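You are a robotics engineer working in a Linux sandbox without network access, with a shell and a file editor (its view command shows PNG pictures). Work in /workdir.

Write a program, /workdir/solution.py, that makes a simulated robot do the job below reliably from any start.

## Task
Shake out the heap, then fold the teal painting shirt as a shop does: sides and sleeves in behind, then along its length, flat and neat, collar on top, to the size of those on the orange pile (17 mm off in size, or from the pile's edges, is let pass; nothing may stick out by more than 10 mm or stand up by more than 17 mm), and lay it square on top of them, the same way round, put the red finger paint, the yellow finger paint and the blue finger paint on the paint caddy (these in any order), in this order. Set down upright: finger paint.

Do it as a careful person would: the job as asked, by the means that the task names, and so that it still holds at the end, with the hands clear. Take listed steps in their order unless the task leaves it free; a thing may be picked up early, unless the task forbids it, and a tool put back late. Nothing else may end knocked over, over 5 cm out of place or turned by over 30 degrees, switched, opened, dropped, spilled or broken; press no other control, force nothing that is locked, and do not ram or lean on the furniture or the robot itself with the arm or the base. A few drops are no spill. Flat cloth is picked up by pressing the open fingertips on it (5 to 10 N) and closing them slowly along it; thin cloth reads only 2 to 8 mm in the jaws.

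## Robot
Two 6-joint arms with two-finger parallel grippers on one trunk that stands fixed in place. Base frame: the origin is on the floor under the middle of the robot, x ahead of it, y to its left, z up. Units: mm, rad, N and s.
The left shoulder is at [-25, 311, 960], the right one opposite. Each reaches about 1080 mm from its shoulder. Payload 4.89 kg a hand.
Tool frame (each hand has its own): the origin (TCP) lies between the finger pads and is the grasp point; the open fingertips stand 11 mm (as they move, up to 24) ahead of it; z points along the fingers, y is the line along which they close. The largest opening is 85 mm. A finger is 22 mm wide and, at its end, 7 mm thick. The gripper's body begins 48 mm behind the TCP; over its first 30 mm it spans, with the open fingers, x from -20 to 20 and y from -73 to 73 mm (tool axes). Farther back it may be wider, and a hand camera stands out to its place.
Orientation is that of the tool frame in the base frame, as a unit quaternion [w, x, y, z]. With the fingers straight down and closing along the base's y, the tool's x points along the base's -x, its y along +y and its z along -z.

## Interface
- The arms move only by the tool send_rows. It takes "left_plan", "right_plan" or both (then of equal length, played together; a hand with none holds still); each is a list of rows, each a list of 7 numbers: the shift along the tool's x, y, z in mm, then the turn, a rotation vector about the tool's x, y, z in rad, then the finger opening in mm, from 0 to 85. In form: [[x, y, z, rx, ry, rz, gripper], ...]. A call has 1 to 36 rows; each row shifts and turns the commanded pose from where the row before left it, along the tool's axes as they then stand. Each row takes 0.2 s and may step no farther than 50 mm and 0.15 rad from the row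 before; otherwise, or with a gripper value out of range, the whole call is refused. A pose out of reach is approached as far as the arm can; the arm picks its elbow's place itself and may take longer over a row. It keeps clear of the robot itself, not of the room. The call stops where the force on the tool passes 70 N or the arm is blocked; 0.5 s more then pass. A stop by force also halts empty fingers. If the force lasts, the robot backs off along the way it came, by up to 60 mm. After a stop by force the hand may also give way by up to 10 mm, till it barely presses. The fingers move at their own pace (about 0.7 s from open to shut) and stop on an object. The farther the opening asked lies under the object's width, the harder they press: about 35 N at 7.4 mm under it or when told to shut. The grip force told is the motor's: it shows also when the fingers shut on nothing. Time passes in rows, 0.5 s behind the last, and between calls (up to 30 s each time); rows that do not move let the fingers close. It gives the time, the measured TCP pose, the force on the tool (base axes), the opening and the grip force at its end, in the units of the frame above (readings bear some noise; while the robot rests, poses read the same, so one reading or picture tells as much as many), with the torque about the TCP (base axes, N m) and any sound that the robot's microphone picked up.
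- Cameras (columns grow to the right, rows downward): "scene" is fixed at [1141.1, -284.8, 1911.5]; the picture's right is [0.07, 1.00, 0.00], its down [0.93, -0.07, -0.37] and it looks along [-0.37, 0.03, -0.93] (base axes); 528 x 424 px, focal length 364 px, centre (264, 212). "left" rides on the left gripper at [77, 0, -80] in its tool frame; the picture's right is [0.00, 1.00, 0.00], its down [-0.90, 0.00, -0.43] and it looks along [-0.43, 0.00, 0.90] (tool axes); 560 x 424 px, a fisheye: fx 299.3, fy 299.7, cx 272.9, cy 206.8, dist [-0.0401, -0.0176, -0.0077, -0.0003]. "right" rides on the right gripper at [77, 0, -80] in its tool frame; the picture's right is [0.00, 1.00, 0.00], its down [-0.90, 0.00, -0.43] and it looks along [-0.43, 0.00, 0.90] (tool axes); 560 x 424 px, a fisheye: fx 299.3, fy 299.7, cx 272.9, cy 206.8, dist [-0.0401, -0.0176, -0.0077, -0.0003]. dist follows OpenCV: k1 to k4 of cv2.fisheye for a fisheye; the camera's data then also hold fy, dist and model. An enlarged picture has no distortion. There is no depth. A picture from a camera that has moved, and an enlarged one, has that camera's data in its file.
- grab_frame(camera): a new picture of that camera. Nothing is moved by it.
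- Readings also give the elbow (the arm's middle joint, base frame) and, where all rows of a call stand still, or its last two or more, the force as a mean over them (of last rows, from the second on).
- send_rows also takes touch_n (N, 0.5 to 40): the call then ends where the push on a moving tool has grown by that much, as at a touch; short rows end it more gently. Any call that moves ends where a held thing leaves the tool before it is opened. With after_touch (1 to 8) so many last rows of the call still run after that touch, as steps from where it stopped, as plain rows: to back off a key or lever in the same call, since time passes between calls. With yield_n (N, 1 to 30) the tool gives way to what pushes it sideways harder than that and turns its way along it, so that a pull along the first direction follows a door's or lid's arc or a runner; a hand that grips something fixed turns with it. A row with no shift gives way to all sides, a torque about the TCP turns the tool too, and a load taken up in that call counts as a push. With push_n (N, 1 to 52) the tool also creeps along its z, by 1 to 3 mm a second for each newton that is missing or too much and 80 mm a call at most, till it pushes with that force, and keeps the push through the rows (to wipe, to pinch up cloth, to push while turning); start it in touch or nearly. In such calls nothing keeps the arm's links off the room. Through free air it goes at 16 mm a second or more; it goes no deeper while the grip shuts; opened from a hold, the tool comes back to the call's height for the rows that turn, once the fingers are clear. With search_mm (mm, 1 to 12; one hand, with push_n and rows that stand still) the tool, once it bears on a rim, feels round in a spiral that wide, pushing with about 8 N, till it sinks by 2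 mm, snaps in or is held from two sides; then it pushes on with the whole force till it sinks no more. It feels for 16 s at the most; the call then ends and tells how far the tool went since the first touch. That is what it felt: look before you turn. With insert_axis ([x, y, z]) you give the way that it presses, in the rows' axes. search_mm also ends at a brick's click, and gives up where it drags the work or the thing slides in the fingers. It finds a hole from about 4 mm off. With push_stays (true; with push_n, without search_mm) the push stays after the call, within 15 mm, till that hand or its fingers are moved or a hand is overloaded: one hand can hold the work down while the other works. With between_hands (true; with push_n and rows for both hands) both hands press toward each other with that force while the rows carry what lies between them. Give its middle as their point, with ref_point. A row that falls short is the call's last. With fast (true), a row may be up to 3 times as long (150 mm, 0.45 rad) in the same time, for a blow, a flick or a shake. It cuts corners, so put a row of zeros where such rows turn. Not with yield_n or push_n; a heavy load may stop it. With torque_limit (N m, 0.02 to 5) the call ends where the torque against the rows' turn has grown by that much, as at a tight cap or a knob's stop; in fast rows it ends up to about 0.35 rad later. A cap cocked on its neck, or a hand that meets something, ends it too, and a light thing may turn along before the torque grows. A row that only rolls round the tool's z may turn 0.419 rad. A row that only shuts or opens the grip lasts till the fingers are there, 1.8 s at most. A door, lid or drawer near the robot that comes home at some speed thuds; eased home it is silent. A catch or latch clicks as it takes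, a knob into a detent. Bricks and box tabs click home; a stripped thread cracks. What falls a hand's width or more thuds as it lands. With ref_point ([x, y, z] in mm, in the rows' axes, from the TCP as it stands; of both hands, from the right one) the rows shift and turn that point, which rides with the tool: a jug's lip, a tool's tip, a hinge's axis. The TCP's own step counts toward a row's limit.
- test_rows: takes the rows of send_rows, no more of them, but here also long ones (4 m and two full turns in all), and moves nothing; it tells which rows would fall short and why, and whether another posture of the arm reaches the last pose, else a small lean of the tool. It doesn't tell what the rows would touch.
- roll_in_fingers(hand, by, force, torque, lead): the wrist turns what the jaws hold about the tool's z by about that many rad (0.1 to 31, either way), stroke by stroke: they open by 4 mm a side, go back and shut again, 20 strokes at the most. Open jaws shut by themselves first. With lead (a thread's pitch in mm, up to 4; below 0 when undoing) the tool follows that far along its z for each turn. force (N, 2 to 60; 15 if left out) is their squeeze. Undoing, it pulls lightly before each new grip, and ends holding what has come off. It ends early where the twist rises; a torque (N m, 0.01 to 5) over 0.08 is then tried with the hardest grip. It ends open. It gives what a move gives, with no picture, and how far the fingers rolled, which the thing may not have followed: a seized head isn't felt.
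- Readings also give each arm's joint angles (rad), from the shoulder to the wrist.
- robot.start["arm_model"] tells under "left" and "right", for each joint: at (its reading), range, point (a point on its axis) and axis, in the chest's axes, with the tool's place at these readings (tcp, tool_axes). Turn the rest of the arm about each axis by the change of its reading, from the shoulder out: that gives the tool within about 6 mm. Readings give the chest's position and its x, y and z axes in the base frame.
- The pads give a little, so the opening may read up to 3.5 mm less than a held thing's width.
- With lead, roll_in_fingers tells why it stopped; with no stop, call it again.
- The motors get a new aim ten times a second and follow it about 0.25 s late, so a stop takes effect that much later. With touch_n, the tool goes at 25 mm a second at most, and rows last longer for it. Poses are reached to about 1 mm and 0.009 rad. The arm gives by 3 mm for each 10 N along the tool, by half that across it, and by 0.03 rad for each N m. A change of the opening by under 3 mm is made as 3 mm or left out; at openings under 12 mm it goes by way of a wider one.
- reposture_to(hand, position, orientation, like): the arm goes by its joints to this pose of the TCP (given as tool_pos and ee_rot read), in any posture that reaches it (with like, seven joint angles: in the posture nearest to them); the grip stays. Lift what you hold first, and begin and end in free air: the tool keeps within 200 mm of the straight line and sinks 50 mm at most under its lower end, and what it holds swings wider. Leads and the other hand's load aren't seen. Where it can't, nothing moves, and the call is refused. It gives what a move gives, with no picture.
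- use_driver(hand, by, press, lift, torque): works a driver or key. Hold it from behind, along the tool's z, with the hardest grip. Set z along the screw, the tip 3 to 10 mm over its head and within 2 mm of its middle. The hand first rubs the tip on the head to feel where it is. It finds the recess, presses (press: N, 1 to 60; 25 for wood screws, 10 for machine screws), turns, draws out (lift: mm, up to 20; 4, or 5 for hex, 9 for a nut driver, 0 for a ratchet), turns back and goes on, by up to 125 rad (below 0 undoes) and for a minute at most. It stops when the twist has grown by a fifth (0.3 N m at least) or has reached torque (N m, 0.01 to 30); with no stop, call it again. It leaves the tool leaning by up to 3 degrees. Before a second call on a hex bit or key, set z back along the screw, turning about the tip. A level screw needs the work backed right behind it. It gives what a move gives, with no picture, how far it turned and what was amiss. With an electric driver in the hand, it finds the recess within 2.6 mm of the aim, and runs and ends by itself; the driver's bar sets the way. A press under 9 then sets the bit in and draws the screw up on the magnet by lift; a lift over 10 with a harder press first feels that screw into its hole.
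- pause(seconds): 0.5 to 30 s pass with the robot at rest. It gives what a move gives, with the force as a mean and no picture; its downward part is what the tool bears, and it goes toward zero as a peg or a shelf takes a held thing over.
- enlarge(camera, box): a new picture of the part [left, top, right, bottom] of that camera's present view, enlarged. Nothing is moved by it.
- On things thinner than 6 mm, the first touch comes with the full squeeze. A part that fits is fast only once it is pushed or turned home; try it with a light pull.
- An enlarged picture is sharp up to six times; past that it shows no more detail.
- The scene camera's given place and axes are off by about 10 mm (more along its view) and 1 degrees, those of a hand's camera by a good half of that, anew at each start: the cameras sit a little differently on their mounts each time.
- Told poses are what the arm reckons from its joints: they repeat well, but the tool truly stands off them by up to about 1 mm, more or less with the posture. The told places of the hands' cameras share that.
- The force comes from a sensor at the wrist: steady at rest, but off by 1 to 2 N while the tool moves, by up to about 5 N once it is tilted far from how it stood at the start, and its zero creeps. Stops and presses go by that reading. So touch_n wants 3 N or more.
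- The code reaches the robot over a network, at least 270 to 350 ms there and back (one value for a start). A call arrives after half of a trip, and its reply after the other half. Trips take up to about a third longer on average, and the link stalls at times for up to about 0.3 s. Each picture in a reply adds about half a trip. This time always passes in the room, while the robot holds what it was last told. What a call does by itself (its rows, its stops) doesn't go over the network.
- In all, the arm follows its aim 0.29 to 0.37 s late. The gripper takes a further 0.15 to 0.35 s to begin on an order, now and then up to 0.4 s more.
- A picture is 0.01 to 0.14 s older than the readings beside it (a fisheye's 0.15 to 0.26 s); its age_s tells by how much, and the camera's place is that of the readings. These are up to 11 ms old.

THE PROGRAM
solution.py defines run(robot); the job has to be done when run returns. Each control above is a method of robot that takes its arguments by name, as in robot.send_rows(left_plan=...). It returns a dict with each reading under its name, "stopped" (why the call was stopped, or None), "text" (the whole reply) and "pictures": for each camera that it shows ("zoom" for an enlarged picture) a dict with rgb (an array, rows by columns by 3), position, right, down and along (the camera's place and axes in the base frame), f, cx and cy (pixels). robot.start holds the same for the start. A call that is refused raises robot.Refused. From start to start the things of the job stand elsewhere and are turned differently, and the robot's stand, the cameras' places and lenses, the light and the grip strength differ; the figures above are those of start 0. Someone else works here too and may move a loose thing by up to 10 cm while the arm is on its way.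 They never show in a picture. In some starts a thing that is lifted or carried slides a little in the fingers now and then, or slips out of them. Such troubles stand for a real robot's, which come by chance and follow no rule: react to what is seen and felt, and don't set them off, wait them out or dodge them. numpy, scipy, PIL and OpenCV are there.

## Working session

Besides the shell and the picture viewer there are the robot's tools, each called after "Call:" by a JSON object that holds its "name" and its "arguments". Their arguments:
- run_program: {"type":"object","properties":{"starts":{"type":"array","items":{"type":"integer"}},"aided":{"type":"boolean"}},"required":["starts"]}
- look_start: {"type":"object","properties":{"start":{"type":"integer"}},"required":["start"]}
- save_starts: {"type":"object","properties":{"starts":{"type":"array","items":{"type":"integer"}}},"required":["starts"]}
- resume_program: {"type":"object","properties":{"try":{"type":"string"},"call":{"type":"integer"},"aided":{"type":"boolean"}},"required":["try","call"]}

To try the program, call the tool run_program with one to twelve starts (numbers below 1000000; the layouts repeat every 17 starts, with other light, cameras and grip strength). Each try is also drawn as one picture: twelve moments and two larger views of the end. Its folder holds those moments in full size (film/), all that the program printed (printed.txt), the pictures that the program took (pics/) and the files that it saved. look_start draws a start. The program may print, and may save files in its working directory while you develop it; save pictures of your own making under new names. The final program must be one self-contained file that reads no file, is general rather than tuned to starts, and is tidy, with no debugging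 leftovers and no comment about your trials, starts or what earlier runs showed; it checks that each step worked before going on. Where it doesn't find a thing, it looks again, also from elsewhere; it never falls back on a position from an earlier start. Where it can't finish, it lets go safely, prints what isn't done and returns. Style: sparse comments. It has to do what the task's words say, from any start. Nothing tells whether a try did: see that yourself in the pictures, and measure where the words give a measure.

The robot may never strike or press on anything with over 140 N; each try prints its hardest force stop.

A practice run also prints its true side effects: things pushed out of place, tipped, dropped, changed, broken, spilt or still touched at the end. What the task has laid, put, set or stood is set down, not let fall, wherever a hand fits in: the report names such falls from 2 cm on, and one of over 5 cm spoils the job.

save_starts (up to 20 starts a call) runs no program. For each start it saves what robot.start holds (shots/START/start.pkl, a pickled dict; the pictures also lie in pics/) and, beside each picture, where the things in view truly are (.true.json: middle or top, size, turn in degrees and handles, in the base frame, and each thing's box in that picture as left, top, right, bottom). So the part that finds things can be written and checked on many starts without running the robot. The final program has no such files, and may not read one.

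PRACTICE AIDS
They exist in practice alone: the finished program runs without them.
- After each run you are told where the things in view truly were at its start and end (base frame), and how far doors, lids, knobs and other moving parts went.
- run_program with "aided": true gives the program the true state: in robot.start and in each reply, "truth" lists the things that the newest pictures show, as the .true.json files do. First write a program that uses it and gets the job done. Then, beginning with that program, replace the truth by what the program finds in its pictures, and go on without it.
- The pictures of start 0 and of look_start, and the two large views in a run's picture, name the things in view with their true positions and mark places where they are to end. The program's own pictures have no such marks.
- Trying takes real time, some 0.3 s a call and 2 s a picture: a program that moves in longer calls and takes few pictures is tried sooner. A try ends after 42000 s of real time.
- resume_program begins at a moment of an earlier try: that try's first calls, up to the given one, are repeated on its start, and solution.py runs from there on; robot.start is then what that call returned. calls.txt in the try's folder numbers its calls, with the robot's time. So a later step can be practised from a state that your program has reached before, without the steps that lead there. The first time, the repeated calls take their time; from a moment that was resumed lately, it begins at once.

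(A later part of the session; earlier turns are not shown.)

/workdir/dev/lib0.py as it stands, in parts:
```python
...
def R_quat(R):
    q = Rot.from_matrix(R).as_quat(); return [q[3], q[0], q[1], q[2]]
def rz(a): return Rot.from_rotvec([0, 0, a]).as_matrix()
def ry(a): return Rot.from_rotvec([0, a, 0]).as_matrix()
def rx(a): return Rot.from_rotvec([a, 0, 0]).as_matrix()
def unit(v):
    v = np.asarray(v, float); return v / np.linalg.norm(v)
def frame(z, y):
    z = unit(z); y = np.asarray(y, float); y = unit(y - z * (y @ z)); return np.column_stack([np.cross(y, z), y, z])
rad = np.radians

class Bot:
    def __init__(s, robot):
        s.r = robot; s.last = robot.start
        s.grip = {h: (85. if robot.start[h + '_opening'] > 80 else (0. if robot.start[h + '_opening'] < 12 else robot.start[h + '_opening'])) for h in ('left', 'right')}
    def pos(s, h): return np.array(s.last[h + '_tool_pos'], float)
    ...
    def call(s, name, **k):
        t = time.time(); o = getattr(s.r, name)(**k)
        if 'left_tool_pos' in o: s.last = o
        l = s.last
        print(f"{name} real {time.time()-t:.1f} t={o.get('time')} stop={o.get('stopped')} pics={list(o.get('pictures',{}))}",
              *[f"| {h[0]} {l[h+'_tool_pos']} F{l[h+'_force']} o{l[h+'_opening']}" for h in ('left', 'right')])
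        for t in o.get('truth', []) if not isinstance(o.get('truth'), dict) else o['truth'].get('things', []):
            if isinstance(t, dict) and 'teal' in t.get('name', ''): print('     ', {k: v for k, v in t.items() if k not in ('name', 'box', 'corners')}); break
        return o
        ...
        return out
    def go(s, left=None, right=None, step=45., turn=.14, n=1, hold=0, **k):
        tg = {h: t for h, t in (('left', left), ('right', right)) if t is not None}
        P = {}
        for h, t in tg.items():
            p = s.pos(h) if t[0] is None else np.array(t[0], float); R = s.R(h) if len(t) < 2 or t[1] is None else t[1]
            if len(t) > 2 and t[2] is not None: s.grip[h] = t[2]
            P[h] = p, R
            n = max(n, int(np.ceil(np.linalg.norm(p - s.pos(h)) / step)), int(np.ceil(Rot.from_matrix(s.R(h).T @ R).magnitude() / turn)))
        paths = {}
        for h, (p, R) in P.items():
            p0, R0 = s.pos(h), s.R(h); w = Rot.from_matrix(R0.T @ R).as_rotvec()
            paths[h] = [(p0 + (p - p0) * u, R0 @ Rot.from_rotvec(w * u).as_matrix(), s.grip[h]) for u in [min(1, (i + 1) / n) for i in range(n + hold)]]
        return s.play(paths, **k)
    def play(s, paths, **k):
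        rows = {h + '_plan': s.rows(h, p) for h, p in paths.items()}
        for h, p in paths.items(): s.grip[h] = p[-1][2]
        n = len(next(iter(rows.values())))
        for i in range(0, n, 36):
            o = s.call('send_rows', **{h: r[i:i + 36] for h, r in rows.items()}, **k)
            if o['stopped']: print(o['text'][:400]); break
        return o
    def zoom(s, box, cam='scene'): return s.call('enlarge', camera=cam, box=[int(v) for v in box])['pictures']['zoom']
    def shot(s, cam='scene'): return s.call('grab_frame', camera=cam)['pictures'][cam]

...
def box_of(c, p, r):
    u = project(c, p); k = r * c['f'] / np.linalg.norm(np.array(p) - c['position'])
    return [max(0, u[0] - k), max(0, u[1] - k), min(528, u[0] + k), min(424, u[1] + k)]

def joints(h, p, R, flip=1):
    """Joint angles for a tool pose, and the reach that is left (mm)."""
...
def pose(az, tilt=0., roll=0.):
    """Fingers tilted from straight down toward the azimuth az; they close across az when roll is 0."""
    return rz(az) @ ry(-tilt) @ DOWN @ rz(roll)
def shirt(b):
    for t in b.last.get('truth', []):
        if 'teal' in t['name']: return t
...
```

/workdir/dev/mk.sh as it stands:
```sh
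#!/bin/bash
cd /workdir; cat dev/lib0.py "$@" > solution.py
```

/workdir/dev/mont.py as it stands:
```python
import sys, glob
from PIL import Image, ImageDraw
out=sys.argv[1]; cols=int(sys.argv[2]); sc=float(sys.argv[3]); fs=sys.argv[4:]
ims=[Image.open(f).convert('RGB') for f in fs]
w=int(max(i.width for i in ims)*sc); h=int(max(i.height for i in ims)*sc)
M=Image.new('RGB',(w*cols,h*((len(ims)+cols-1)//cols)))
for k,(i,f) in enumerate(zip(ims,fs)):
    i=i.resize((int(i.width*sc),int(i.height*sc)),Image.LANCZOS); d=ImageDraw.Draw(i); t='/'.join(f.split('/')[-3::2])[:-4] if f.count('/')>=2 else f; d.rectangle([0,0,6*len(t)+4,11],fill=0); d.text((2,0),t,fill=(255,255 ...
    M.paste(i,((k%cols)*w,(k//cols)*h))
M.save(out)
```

Call:
{"name": "run_program", "arguments": {"starts": [16,4,7,2], "aided": true}}

```text
start 16: the program ran to its end; ended at 24 s after 12 calls; force stops 0; side effects: paint shirt is still touched; picture: runs/003_start16/film.png
truly, at the start (base frame, mm): teal painting shirt middle [788.0, 496.0, 772.0], its own corners (two of the hem, then the upper outer ends) [[703.0, 483.0, 742.0], [780.0, 500.0, 741.0], [833.0, 395.0, 741.0], [733.0, 571.0, 741.0]], the middle of its top edge [877.0, 465.0, 742.0], 20% lying open; finger paint middle [869.0, -434.0, 772.0], turned -81.0 degrees; paint caddy middle [958.0, -512.0, 761.0], turned -107.0 degrees; finger paint middle [826.0, -516.0, 772.0], turned -107.0 degrees; finger paint middle [751.0, -435.0, 772.0], turned -127.0 degrees; paint board middle [881.0, -489.0, 743.0], turned -107.0 degrees; folded painting shirt middle [945.0, 218.0, 771.0], turned -106.0 degrees
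truly, at the end (base frame, mm): teal painting shirt middle [582.0, 53.0, 1280.0], its own corners (two of the hem, then the upper outer ends) [[534.0, 1.0, 1247.0], [577.0, -6.0, 1307.0], [576.0, 43.0, 1432.0], [540.0, 82.0, 1038.0]], the middle of its top edge [633.0, -25.0, 1231.0], 13% lying open; finger paint middle [869.0, -434.0, 772.0], turned -81.0 degrees; paint caddy middle [958.0, -512.0, 761.0], turned -107.0 degrees; finger paint middle [826.0, -516.0, 772.0], turned -107.0 degrees; finger paint middle [751.0, -435.0, 772.0], turned -127.0 degrees
rce: [-0.3, 0.1, 3.3]
left_wrist_torque: [0.04, 0.0, 0.01]
left_opening: 50.3
left_grip_force: 0.3
left_joint angles: [-0.164, 0.888, 0.0, 1.276, 2.162, 1.576, 0.262]
left_elbow: [387.0, 466.9, 1228.0]
right_tool_pos: [400.4, -449.8, 1099.6]
right_ee_rot: [-0.451, 0.543, 0.396, 0.588]
right_force: [3
send_rows real 70.5 t=14.8 stop=None pics=[] | l [826.1, 412.1, 768.4] F[0.2, 0.5, 5.6] o3.9 | r [400.3, -449.9, 1099.6] F[2.8, -2.0, -0.4] o85.0
      {'centre': [794.0, 483.0, 766.0], 'top_z': 830.0, 'own_corners': [[702.0, 483.0, 742.0], [787.0, 496.0, 741.0], [828.0, 412.0, 743.0], [733.0, 571.0, 741.0]], 'lies_open': 0.21, 'neck': [883.0, 461.0, 742.0]}
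send_rows real 29.8 t=17.0 stop=None pics=[] | l [765.7, 411.4, 997.5] F[0.7, 1.3, -0.2] o3.9 | r [400.5, -449.7, 1099.6] F[3.3, -1.5, -0.3] o85.0
      {'centre': [774.0, 455.0, 844.0], 'top_z': 1005.0, 'own_corners': [[744.0, 350.0, 802.0], [789.0, 370.0, 852.0], [774.0, 414.0, 974.0], [733.0, 571.0, 741.0]], 'lies_open': 0.24, 'neck': [856.0, 411.0, 772.0]}
send_rows real 31.1 t=19.6 stop=None pics=[] | l [725.7, 411.2, 1349.9] F[1.0, 1.7, -0.3] o3.9 | r [400.6, -449.7, 1099.6] F[3.0, -1.6, -0.7] o85.0
      {'centre': [740.0, 427.0, 1182.0], 'top_z': 1363.0, 'own_corners': [[743.0, 356.0, 1148.0], [779.0, 382.0, 1210.0], [742.0, 418.0, 1332.0], [691.0, 417.0, 939.0]], 'lies_open': 0.13, 'neck': [831.0, 404.0, 1134.0]}
send_rows real 37.0 t=22.6 stop=None pics=[] | l [560.1, 49.7, 1449.6] F[0.2, 1.5, 0.6] o3.5 | r [400.5, -449.7, 1099.6] F[3.1, -1.7, -0.4] o85.0
      {'centre': [574.0, 39.0, 1281.0], 'top_z': 1463.0, 'own_corners': [[521.0, -7.0, 1252.0], [566.0, -15.0, 1312.0], [576.0, 42.0, 1432.0], [515.0, 43.0, 1041.0]], 'lies_open': 0.12, 'neck': [614.0, -53.0, 1240.0]}
grab_frame real 5.6 t=None stop=None pics=['right'] | l [560.1, 49.7, 1449.6] F[0.2, 1.5, 0.6] o3.5 | r [400.5, -449.7, 1099.6] F[3.1, -1.7, -0.4] o85.0
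      {'centre': [584.0, 58.0, 1281.0], 'top_z': 1463.0, 'own_corners': [[536.0, 4.0, 1245.0], [580.0, -4.0, 1306.0], [576.0, 43.0, 1432.0], [550.0, 101.0, 1039.0]], 'lies_open': 0.13, 'neck': [636.0, -16.0, 1228.0]}
grab_frame real 7.6 t=None stop=None pics=['scene'] | l [560.1, 49.7, 1449.6] F[0.2, 1.5, 0.6] o3.5 | r [400.5, -449.7, 1099.6] F[3.1, -1.7, -0.4] o85.0
      {'centre': [578.0, 45.0, 1280.0], 'top_z': 1463.0, 'own_corners': [[526.0, -3.0, 1249.0], [571.0, -11.0, 1310.0], [576.0, 43.0, 1432.0], [527.0, 61.0, 1038.0]], 'lies_open': 0.13, 'neck': [620.0, -42.0, 1235.0]}

start 4: the program ran to its end; ended at 22 s after 12 calls; force stops 0; side effects: paint shirt is still touched; picture: runs/003_start4/film.png
truly, at the start (base frame, mm): teal painting shirt middle [735.0, 435.0, 772.0], its own corners (two of the hem, then the upper outer ends) [[650.0, 420.0, 742.0], [727.0, 438.0, 741.0], [783.0, 335.0, 741.0], [678.0, 509.0, 741.0]], the middle of its top edge [824.0, 406.0, 742.0], 21% lying open; finger paint middle [741.0, -501.0, 772.0], turned -84.0 degrees; paint caddy middle [944.0, -533.0, 760.0], turned 70.0 degrees; finger paint middle [744.0, -585.0, 772.0], turned -84.0 degrees; finger paint middle [673.0, -548.0, 772.0], turned -84.0 degrees; paint board middle [785.0, -539.0, 743.0], turned -84.0 degrees
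truly, at the end (base frame, mm): teal painting shirt middle [581.0, 51.0, 1279.0], its own corners (two of the hem, then the upper outer ends) [[519.0, 4.0, 1251.0], [569.0, -1.0, 1301.0], [577.0, 43.0, 1431.0], [545.0, 83.0, 1037.0]], the middle of its top edge [632.0, -21.0, 1228.0], 14% lying open; finger paint middle [741.0, -501.0, 772.0], turned -84.0 degrees; paint caddy middle [944.0, -533.0, 760.0], turned 70.0 degrees; finger paint middle [744.0, -585.0, 772.0], turned -84.0 degrees; finger paint middle [673.0, -548.0, 772.0], turned -84.0 degrees
01]
left_force: [-0.4, -0.2, 2.4]
left_wrist_torque: [0.06, 0.02, 0.02]
left_opening: 50.5
left_grip_force: 0.4
left_joint angles: [-0.091, 0.794, 0.0, 1.461, 2.25, 1.573, 0.36]
left_elbow: [361.9, 441.2, 1258.0]
right_tool_pos: [399.8, -449.7, 1100.2]
right_ee_rot: [-0.45, 0.544, 0.395, 0.587]
right_force: [-0.
send_rows real 53.2 t=13.7 stop=None pics=[] | l [774.7, 351.8, 768.7] F[0.3, 0.7, 6.6] o4.0 | r [399.5, -449.7, 1100.2] F[0.0, -1.8, 0.7] o85.2
      {'centre': [741.0, 423.0, 766.0], 'top_z': 830.0, 'own_corners': [[649.0, 420.0, 742.0], [735.0, 434.0, 741.0], [777.0, 352.0, 744.0], [678.0, 509.0, 741.0]], 'lies_open': 0.21, 'neck': [830.0, 402.0, 742.0]}
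send_rows real 27.9 t=15.8 stop=None pics=[] | l [715.8, 350.7, 996.4] F[0.3, 0.2, 0.2] o4.0 | r [399.9, -449.5, 1100.1] F[0.2, -1.8, 0.6] o85.2
      {'centre': [723.0, 393.0, 843.0], 'top_z': 1003.0, 'own_corners': [[714.0, 281.0, 803.0], [735.0, 311.0, 848.0], [724.0, 355.0, 973.0], [678.0, 509.0, 741.0]], 'lies_open': 0.23, 'neck': [807.0, 351.0, 770.0]}
send_rows real 29.9 t=18.4 stop=None pics=[] | l [675.7, 352.7, 1351.1] F[-0.5, -1.5, 1.4] o4.0 | r [399.6, -449.6, 1100.2] F[0.9, -1.3, 0.2] o85.2
      {'centre': [692.0, 371.0, 1183.0], 'top_z': 1365.0, 'own_corners': [[688.0, 296.0, 1152.0], [720.0, 327.0, 1204.0], [692.0, 360.0, 1333.0], [647.0, 369.0, 940.0]], 'lies_open': 0.14, 'neck': [779.0, 354.0, 1132.0]}
send_rows real 30.8 t=21.1 stop=None pics=[] | l [559.7, 49.5, 1449.7] F[0.1, 0.0, 0.3] o3.7 | r [399.6, -449.8, 1100.2] F[1.0, -1.7, 0.6] o85.2
      {'centre': [581.0, 37.0, 1280.0], 'top_z': 1463.0, 'own_corners': [[518.0, 8.0, 1251.0], [565.0, -8.0, 1305.0], [576.0, 42.0, 1432.0], [537.0, 40.0, 1038.0]], 'lies_open': 0.13, 'neck': [626.0, -50.0, 1239.0]}
grab_frame real 5.1 t=None stop=None pics=['right'] | l [559.7, 49.5, 1449.7] F[0.1, 0.0, 0.3] o3.7 | r [399.6, -449.8, 1100.2] F[1.0, -1.7, 0.6] o85.2
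      {'centre': [585.0, 64.0, 1280.0], 'top_z': 1463.0, 'own_corners': [[526.0, 7.0, 1248.0], [574.0, 7.0, 1298.0], [577.0, 42.0, 1431.0], [558.0, 125.0, 1043.0]], 'lies_open': 0.14, 'neck': [641.0, 3.0, 1224.0]}
grab_frame real 6.1 t=None stop=None pics=['scene'] | l [559.7, 49.5, 1449.7] F[0.1, 0.0, 0.3] o3.7 | r [399.6, -449.8, 1100.2] F[1.0, -1.7, 0.6] o85.2
      {'centre': [582.0, 41.0, 1279.0], 'top_z': 1463.0, 'own_corners': [[518.0, -4.0, 1254.0], [567.0, -8.0, 1304.0], [577.0, 43.0, 1431.0], [547.0, 58.0, 1035.0]], 'lies_open': 0.13, 'neck': [630.0, -38.0, 1234.0]}

start 7: the program ran to its end; ended at 25 s after 12 calls; force stops 0; side effects: paint shirt is still touched; picture: runs/003_start7/film.png
truly, at the start (base frame, mm): teal painting shirt middle [791.0, 491.0, 772.0], its own corners (two of the hem, then the upper outer ends) [[707.0, 469.0, 742.0], [783.0, 494.0, 741.0], [847.0, 396.0, 741.0], [728.0, 560.0, 741.0]], the middle of its top edge [883.0, 470.0, 742.0], 20% lying open; finger paint middle [820.0, -420.0, 772.0], turned 118.0 degrees; paint caddy middle [992.0, -460.0, 761.0], turned -66.0 degrees; finger paint middle [828.0, -525.0, 772.0], turned 102.0 degrees; finger paint middle [718.0, -490.0, 772.0], turned 100.0 degrees; paint board middle [861.0, -464.0, 743.0], turned -75.0 degrees
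truly, at the end (base frame, mm): teal painting shirt middle [592.0, 58.0, 1216.0], its own corners (two of the hem, then the upper outer ends) [[544.0, 50.0, 1004.0], [625.0, 53.0, 1160.0], [580.0, 33.0, 1424.0], [639.0, 79.0, 1013.0]], the middle of its top edge [558.0, -3.0, 1221.0], 11% lying open; finger paint middle [820.0, -420.0, 772.0], turned 118.0 degrees; paint caddy middle [992.0, -460.0, 761.0], turned -66.0 degrees; finger paint middle [828.0, -525.0, 772.0], turned 102.0 degrees; finger paint middle [718.0, -490.0, 772.0], turned 100.0 degrees
.2, -0.5, 2.2]
left_wrist_torque: [0.09, 0.12, 0.01]
left_opening: 50.3
left_grip_force: 0.5
left_joint angles: [-0.162, 0.915, 0.0, 1.223, 2.133, 1.574, 0.372]
left_elbow: [392.9, 467.0, 1220.2]
right_tool_pos: [399.9, -449.8, 1099.9]
right_ee_rot: [-0.45, 0.545, 0.395, 0.587]
right_force: [-
send_rows real 74.0 t=16.0 stop=None pics=[] | l [838.0, 412.6, 768.2] F[0.0, 0.4, 5.9] o3.7 | r [399.8, -449.8, 1099.9] F[-4.2, -2.4, -0.4] o85.1
      {'centre': [798.0, 479.0, 767.0], 'top_z': 831.0, 'own_corners': [[707.0, 469.0, 742.0], [788.0, 492.0, 741.0], [846.0, 414.0, 742.0], [728.0, 560.0, 741.0]], 'lies_open': 0.21, 'neck': [889.0, 466.0, 742.0]}
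send_rows real 31.6 t=18.2 stop=None pics=[] | l [777.7, 411.5, 996.3] F[0.1, -1.1, -0.7] o3.3 | r [399.9, -449.7, 1099.9] F[-3.7, -2.6, -0.3] o85.1
      {'centre': [775.0, 467.0, 813.0], 'top_z': 1006.0, 'own_corners': [[706.0, 469.0, 742.0], [789.0, 490.0, 742.0], [794.0, 412.0, 965.0], [729.0, 560.0, 741.0]], 'lies_open': 0.2, 'neck': [855.0, 417.0, 768.0]}
send_rows real 29.9 t=20.8 stop=None pics=[] | l [737.5, 411.6, 1350.0] F[0.6, -2.1, -1.8] o3.3 | r [399.9, -449.7, 1099.9] F[-4.0, -2.7, -0.5] o85.1
      {'centre': [757.0, 439.0, 1118.0], 'top_z': 1364.0, 'own_corners': [[738.0, 394.0, 906.0], [783.0, 460.0, 1062.0], [763.0, 418.0, 1324.0], [774.0, 485.0, 914.0]], 'lies_open': 0.11, 'neck': [781.0, 376.0, 1125.0]}
send_rows real 32.6 t=24.2 stop=None pics=[] | l [560.4, 49.9, 1449.6] F[-0.3, -2.9, -0.2] o3.3 | r [399.9, -449.8, 1099.9] F[-4.0, -2.2, 0.1] o85.1
      {'centre': [592.0, 59.0, 1216.0], 'top_z': 1462.0, 'own_corners': [[542.0, 56.0, 1004.0], [626.0, 53.0, 1160.0], [580.0, 33.0, 1423.0], [639.0, 80.0, 1012.0]], 'lies_open': 0.11, 'neck': [559.0, -4.0, 1222.0]}
grab_frame real 3.8 t=None stop=None pics=['right'] | l [560.4, 49.9, 1449.6] F[-0.3, -2.9, -0.2] o3.3 | r [399.9, -449.8, 1099.9] F[-4.0, -2.2, 0.1] o85.1
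      {'centre': [599.0, 61.0, 1216.0], 'top_z': 1462.0, 'own_corners': [[565.0, 49.0, 1002.0], [635.0, 59.0, 1162.0], [580.0, 33.0, 1424.0], [654.0, 87.0, 1015.0]], 'lies_open': 0.11, 'neck': [569.0, 1.0, 1219.0]}
grab_frame real 5.4 t=None stop=None pics=['scene'] | l [560.4, 49.9, 1449.6] F[-0.3, -2.9, -0.2] o3.3 | r [399.9, -449.8, 1099.9] F[-4.0, -2.2, 0.1] o85.1
      {'centre': [582.0, 38.0, 1216.0], 'top_z': 1462.0, 'own_corners': [[523.0, 15.0, 1008.0], [612.0, 24.0, 1159.0], [580.0, 33.0, 1424.0], [620.0, 33.0, 1009.0]], 'lies_open': 0.11, 'neck': [543.0, -12.0, 1227.0]}

start 2: the program ran to its end; ended at 28 s after 12 calls; force stops 0; side effects: paint shirt is still touched; picture: runs/003_start2/film.png
truly, at the start (base frame, mm): teal painting shirt middle [747.0, 443.0, 772.0], its own corners (two of the hem, then the upper outer ends) [[660.0, 436.0, 742.0], [739.0, 448.0, 741.0], [785.0, 340.0, 741.0], [697.0, 522.0, 741.0]], the middle of its top edge [833.0, 407.0, 742.0], 21% lying open; finger paint middle [770.0, -502.0, 772.0], turned -99.0 degrees; paint caddy middle [947.0, -587.0, 761.0], turned -26.0 degrees; finger paint middle [768.0, -584.0, 772.0], turned 72.0 degrees; finger paint middle [692.0, -531.0, 772.0], turned -99.0 degrees; paint board middle [803.0, -550.0, 743.0], turned -99.0 degrees; folded painting shirt middle [907.0, 173.0, 771.0], turned -84.0 degrees; folded painting shirt middle [921.0, 169.0, 750.0], turned -87.0 degrees
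truly, at the end (base frame, mm): teal painting shirt middle [584.0, 37.0, 1206.0], its own corners (two of the hem, then the upper outer ends) [[567.0, -2.0, 996.0], [620.0, 37.0, 1152.0], [578.0, 40.0, 1422.0], [614.0, 33.0, 1005.0]], the middle of its top edge [549.0, 3.0, 1216.0], 10% lying open; finger paint middle [770.0, -502.0, 772.0], turned -99.0 degrees; paint caddy middle [947.0, -587.0, 761.0], turned -26.0 degrees; finger paint middle [768.0, -584.0, 772.0], turned 72.0 degrees; finger paint middle [692.0, -531.0, 772.0], turned -99.0 degrees
force: [-0.2, -0.6, 2.5]
left_wrist_torque: [0.11, 0.05, 0.0]
left_opening: 50.4
left_grip_force: 0.2
left_joint angles: [-0.098, 0.799, 0.0, 1.456, 2.26, 1.573, 0.262]
left_elbow: [364.1, 443.0, 1255.8]
right_tool_pos: [399.9, -449.9, 1100.1]
right_ee_rot: [-0.45, 0.544, 0.396, 0.587]
right_force: [1.8
send_rows real 117.8 t=18.9 stop=None pics=[] | l [779.9, 357.4, 768.6] F[0.0, 1.1, 6.8] o8.4 | r [399.8, -449.9, 1100.2] F[1.7, 0.0, -0.9] o85.2
      {'centre': [750.0, 431.0, 767.0], 'top_z': 833.0, 'own_corners': [[660.0, 437.0, 742.0], [745.0, 443.0, 741.0], [785.0, 354.0, 742.0], [697.0, 522.0, 741.0]], 'lies_open': 0.21, 'neck': [838.0, 403.0, 742.0]}
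send_rows real 29.8 t=21.2 stop=None pics=[] | l [718.5, 355.7, 996.4] F[-1.0, 0.0, -0.1] o2.8 | r [399.9, -449.8, 1100.1] F[1.4, 0.0, -0.7] o85.2
      {'centre': [728.0, 418.0, 810.0], 'top_z': 1003.0, 'own_corners': [[659.0, 437.0, 742.0], [750.0, 431.0, 742.0], [729.0, 359.0, 963.0], [697.0, 522.0, 741.0]], 'lies_open': 0.2, 'neck': [797.0, 362.0, 760.0]}
send_rows real 25.8 t=23.8 stop=None pics=[] | l [680.4, 357.6, 1349.9] F[-1.9, 0.9, 0.0] o2.8 | r [400.0, -449.8, 1100.1] F[1.6, -0.2, -0.8] o85.2
      {'centre': [706.0, 380.0, 1109.0], 'top_z': 1362.0, 'own_corners': [[718.0, 365.0, 897.0], [727.0, 412.0, 1056.0], [701.0, 364.0, 1323.0], [725.0, 413.0, 908.0]], 'lies_open': 0.11, 'neck': [713.0, 323.0, 1117.0]}
send_rows real 26.4 t=26.4 stop=None pics=[] | l [558.1, 49.3, 1449.1] F[-0.9, -0.5, -0.3] o2.4 | r [399.9, -449.8, 1100.1] F[1.4, -0.5, -0.2] o85.2
      {'centre': [579.0, 19.0, 1208.0], 'top_z': 1460.0, 'own_corners': [[559.0, -38.0, 1003.0], [614.0, 16.0, 1153.0], [578.0, 39.0, 1422.0], [606.0, 0.0, 1007.0]], 'lies_open': 0.1, 'neck': [545.0, -21.0, 1222.0]}
grab_frame real 4.9 t=None stop=None pics=['right'] | l [558.1, 49.3, 1449.1] F[-0.9, -0.5, -0.3] o2.4 | r [399.9, -449.8, 1100.1] F[1.4, -0.5, -0.2] o85.2
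      {'centre': [592.0, 58.0, 1207.0], 'top_z': 1461.0, 'own_corners': [[589.0, 43.0, 993.0], [630.0, 68.0, 1155.0], [578.0, 40.0, 1422.0], [630.0, 80.0, 1008.0]], 'lies_open': 0.1, 'neck': [560.0, 14.0, 1213.0]}
grab_frame real 5.5 t=None stop=None pics=['scene'] | l [558.1, 49.3, 1449.1] F[-0.9, -0.5, -0.3] o2.4 | r [399.9, -449.8, 1100.1] F[1.4, -0.5, -0.2] o85.2
      {'centre': [588.0, 38.0, 1206.0], 'top_z': 1461.0, 'own_corners': [[580.0, 1.0, 995.0], [625.0, 43.0, 1153.0], [578.0, 40.0, 1422.0], [623.0, 39.0, 1005.0]], 'lies_open': 0.1, 'neck': [556.0, -4.0, 1216.0]}
```

```bash
cd /workdir; ls runs
```

```text
002_start0
003_start16
003_start2
003_start4
003_start7
```

```bash
cd /workdir; ls runs/003_start16/pics/*.png; python3 dev/mont.py pics/a.png 3 1 runs/003_start{16,7,2}/pics/*[1-9]_left.png $(for s in 16 7 2; do ls runs/003_start$s/pics/*right.png | tail -1; done) $(for s in 16 7 2; do ls runs/003_start$s/pics/*scene.png | tail -1; done); cat runs/003_start2/printed.txt | grep real | cut -c1-130
```

```text
runs/003_start16/pics/000_left.png
runs/003_start16/pics/000_right.png
runs/003_start16/pics/000_scene.png
runs/003_start16/pics/004_left.png
runs/003_start16/pics/005_right.png
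runs/003_start16/pics/015_right.png
runs/003_start16/pics/016_scene.png
send_rows real 1.7 t=2.5 stop=None pics=[] | l [778.9, 357.5, 900.0] F[-0.1, -0.1, 0.3] o50.4 | r [575.4, -489.1, 1018.9] F[-0.1, 
reposture_to real 2.1 t=5.5 stop=None pics=[] | l [778.9, 356.7, 900.6] F[-0.4, -0.3, -0.1] o50.4 | r [399.9, -450.0, 1100.1] F[1.
grab_frame real 1.5 t=None stop=None pics=['left'] | l [778.9, 356.7, 900.6] F[-0.4, -0.3, -0.1] o50.4 | r [399.9, -450.0, 1100.1]
grab_frame real 1.3 t=None stop=None pics=['right'] | l [778.9, 356.7, 900.6] F[-0.4, -0.3, -0.1] o50.4 | r [399.9, -450.0, 1100.1
send_rows real 6.6 t=8.3 stop=None pics=[] | l [778.4, 357.3, 789.9] F[0.6, 0.1, -0.1] o50.4 | r [400.0, -449.9, 1100.1] F[1.5, 0.
send_rows real 28.0 t=10.7 stop=stopped in row 6 (left hand): the force on the tool changed by as much as was asked; the commanded
send_rows real 117.8 t=18.9 stop=None pics=[] | l [779.9, 357.4, 768.6] F[0.0, 1.1, 6.8] o8.4 | r [399.8, -449.9, 1100.2] F[1.7, 0
send_rows real 29.8 t=21.2 stop=None pics=[] | l [718.5, 355.7, 996.4] F[-1.0, 0.0, -0.1] o2.8 | r [399.9, -449.8, 1100.1] F[1.4, 
send_rows real 25.8 t=23.8 stop=None pics=[] | l [680.4, 357.6, 1349.9] F[-1.9, 0.9, 0.0] o2.8 | r [400.0, -449.8, 1100.1] F[1.6, 
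send_rows real 26.4 t=26.4 stop=None pics=[] | l [558.1, 49.3, 1449.1] F[-0.9, -0.5, -0.3] o2.4 | r [399.9, -449.8, 1100.1] F[1.4,
grab_frame real 4.9 t=None stop=None pics=['right'] | l [558.1, 49.3, 1449.1] F[-0.9, -0.5, -0.3] o2.4 | r [399.9, -449.8, 1100.1]
grab_frame real 5.5 t=None stop=None pics=['scene'] | l [558.1, 49.3, 1449.1] F[-0.9, -0.5, -0.3] o2.4 | r [399.9, -449.8, 1100.1]
```

View /workdir/pics/a.png

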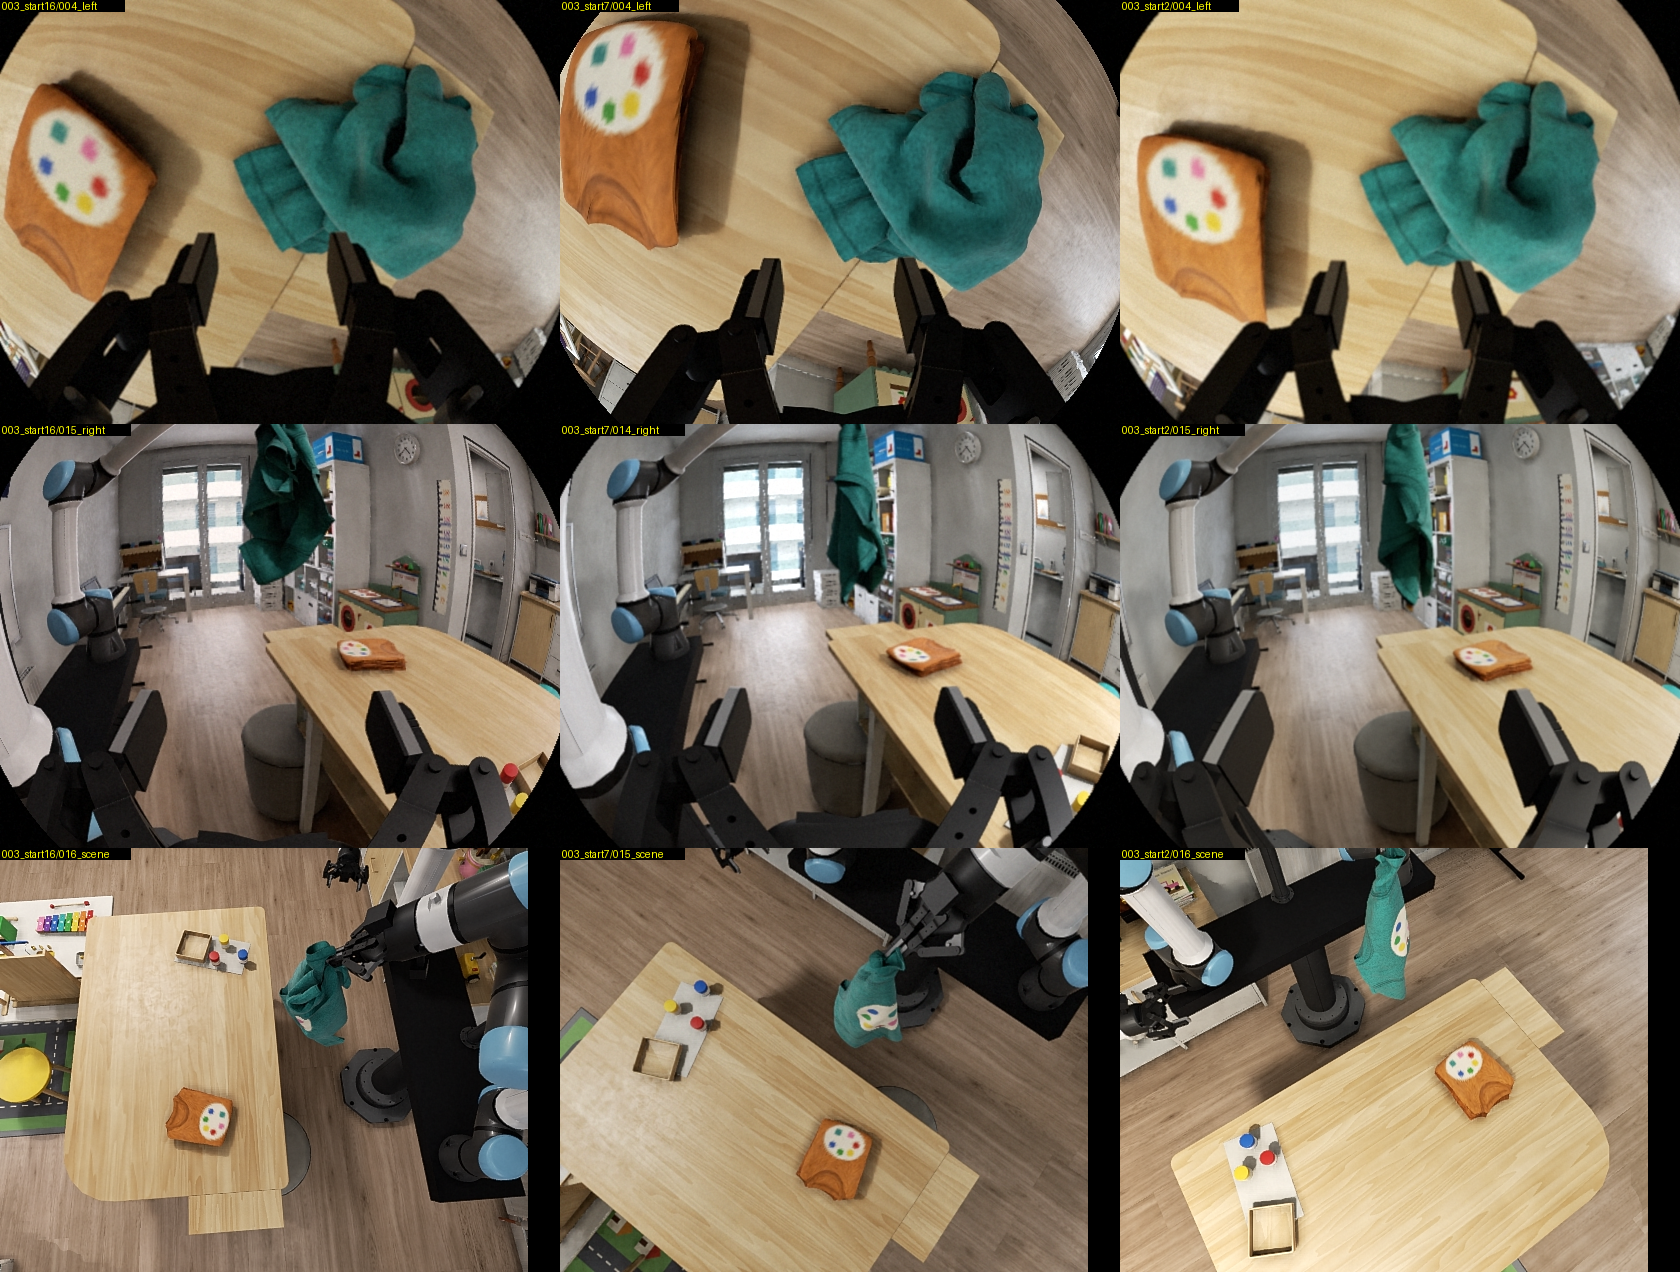

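```bash
cd /workdir; python3 - <<'EOF'
s=open('dev/lib0.py').read()
s=s.replace('''rad = np.radians
''','''rad = np.radians
def log(*a):
    with open('log.txt', 'a') as f: print(*a, file=f)
def I(v): return [int(round(x)) for x in v]
def ease(u): return u * u * (3 - 2 * u)
''')
s=s.replace('''        print(f"{name} real {time.time()-t:.1f} t={o.get('time')} stop={o.get('stopped')} pics={list(o.get('pictures',{}))}",
              *[f"| {h[0]} {l[h+'_tool_pos']} F{l[h+'_force']} o{l[h+'_opening']}" for h in ('left', 'right')])''',
'''        s.n += 1
        log(f"{s.n} {name[:6]} r{time.time()-t:.0f} t={o.get('time')} {(o.get('stopped') or '')[:60]}",
              *[f"| {h[0]} {I(l[h+'_tool_pos'])} F{I(l[h+'_force'])} o{l[h+'_opening']}" for h in ('left', 'right') if h + '_plan' in k or k.get('hand') == h])''')
s=s.replace("print('     ', {k: v for k, v in t.items() if k not in ('name', 'box', 'corners')}); break","s.truth = t; log('     T', *[I(c) for c in t['own_corners']], I(t['neck']), t['lies_open'], t['top_z']); break")
s=s.replace("s.r = robot; s.last = robot.start","s.r = robot; s.last = robot.start; s.n = 0; s.truth = shirt(s)")
s=s.replace("if o['stopped']: print(o['text'][:400]); break","if o['stopped']: break")
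s=s.replace("n=1, hold=0, **k):","n=1, hold=0, smooth=False, **k):")
s=s.replace("for u in [min(1, (i + 1) / n) for i in range(n + hold)]]","for u in [(ease if smooth else float)(min(1, (i + 1) / n)) for i in range(n + hold)]]")
s=s.replace("        paths = {}\n","        paths = {}\n        if smooth: n = int(np.ceil(n * 1.45))\n")
open('dev/lib0.py','w').write(s)
EOF
cat > dev/starts.py <<'EOF'

LAY = {0:(737,237),1:(866,495),2:(747,443),3:(861,192),4:(735,435),5:(789,138),6:(748,143),7:(791,491),8:(802,238),9:(815,247),10:(850,389),11:(817,239),12:(799,245),13:(854,490),14:(787,341),15:(824,398),16:(788,496)}
EDGE = {0:570,1:648,2:600,3:665,4:570,5:580,6:600,7:660,8:600,9:578,10:675,11:585,12:587,13:665,14:585,15:640,16:642}
PR = {5:-230,6:-190,3:-185,11:-170,9:-130,0:-120,12:-120,8:-90,14:-40,10:0,15:40,2:70,4:90,7:100,16:100,1:110,13:130}
def layout(b):
    c = b.truth['centre']; return min(LAY, key=lambda k: np.hypot(LAY[k][0] - c[0], LAY[k][1] - c[1]))
EOF
cat > dev/e3.py <<'EOF'

def run(robot):
    b = Bot(robot); t = b.truth; L = layout(b); c = np.array(t['centre']); tip = np.array(t['own_corners'][2])
    d = unit((c - tip)[:2]); az = np.arctan2(d[1], d[0]) - np.pi / 2
    var = L % 3
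    op, inn, da = [(36, 10, 0), (40, 14, -.6), (30, 12, -.3)][var]
    p = tip[:2] + inn * unit(rz(da)[:2, :2] @ d); az += da
    log('layout', L, 'var', var)
    Rr = frame([0, 1, 0], [1, 0, 0])
    b.go(left=([p[0], p[1], 850], pose(az), op))
    b.call('reposture_to', hand='right', position=[500, -450, 1000], orientation=R_quat(Rr), like=list(joints('right', [500, -450, 1000], Rr)[0]))
    b.go(left=([p[0], p[1], 772], None))
    b.go(left=([p[0], p[1], 752], None), step=4, touch_n=4)
    q, R = b.pos('left'), b.R('left')
    b.play({'left': [(q, R, g) for g in (op * .6, op * .3, 0)]}, push_n=6)
    b.go(left=([p[0] - 30, p[1], 1050], pose(az, .3)))
    H = np.array([500., 0, 1300])
    b.go(left=(H + [80, 200, 0], pose(az, .3)), smooth=True)
    b.go(left=(H, pose(az)), smooth=True, hold=5)
    b.shot('right')
    oc = np.array(b.truth['own_corners']); v = oc[3] - oc[0]; turn = (-np.pi / 2 - np.arctan2(v[1], v[0]) + np.pi) % (2 * np.pi) - np.pi
    log('turn', turn)
    b.go(left=(H, pose(az + turn)), smooth=True, hold=5, turn=.14)
    b.shot('right'); b.shot('right')
    oc = np.array(b.truth['own_corners']); g = oc[3] + [0, 12, 12]
    b.go(right=(g - [0, 70, 0], Rr, 70))
    oc = np.array(b.truth['own_corners']); g = oc[3] + [0, 12, 12]
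    b.shot('right')
    b.go(right=(g, Rr, 70), step=25)
    b.go(right=(None, None, 0))
    yl = PR[L] - 30; x0 = EDGE[L] - 60
    b.go(left=([x0, yl, 1100], pose(-.9, .7)), right=([x0, yl - 400, 1100], rx(-1.2) @ Rr), smooth=True, hold=3)
    b.shot('scene'); b.shot('right')
    b.go(left=([x0, yl, 850], pose(-.9, .7)), right=([x0, yl - 410, 850], rx(-1.2) @ Rr), smooth=True)
    x1 = min(60 + np.sqrt(1030**2 - (420 - yl)**2), x0 + 400)
    b.go(left=([x1, yl, 770], pose(-.6, .7)), right=([x1, yl - 410, 770], ry(-.5) @ rx(-1.4) @ Rr), smooth=True)
    b.go(left=(None, None, 40), right=(None, None, 40))
    b.go(left=([600, yl + 200, 1000], None), right=([600, yl - 450, 1000], None))
    b.zoom(box_of(robot.start['pictures']['scene'], [x1 - 130, yl - 205, 740], 330))
    b.call('pause', seconds=2); b.call('pause', seconds=2)
EOF
dev/mk.sh dev/starts.py dev/e3.py
```

```text
(no output)
```

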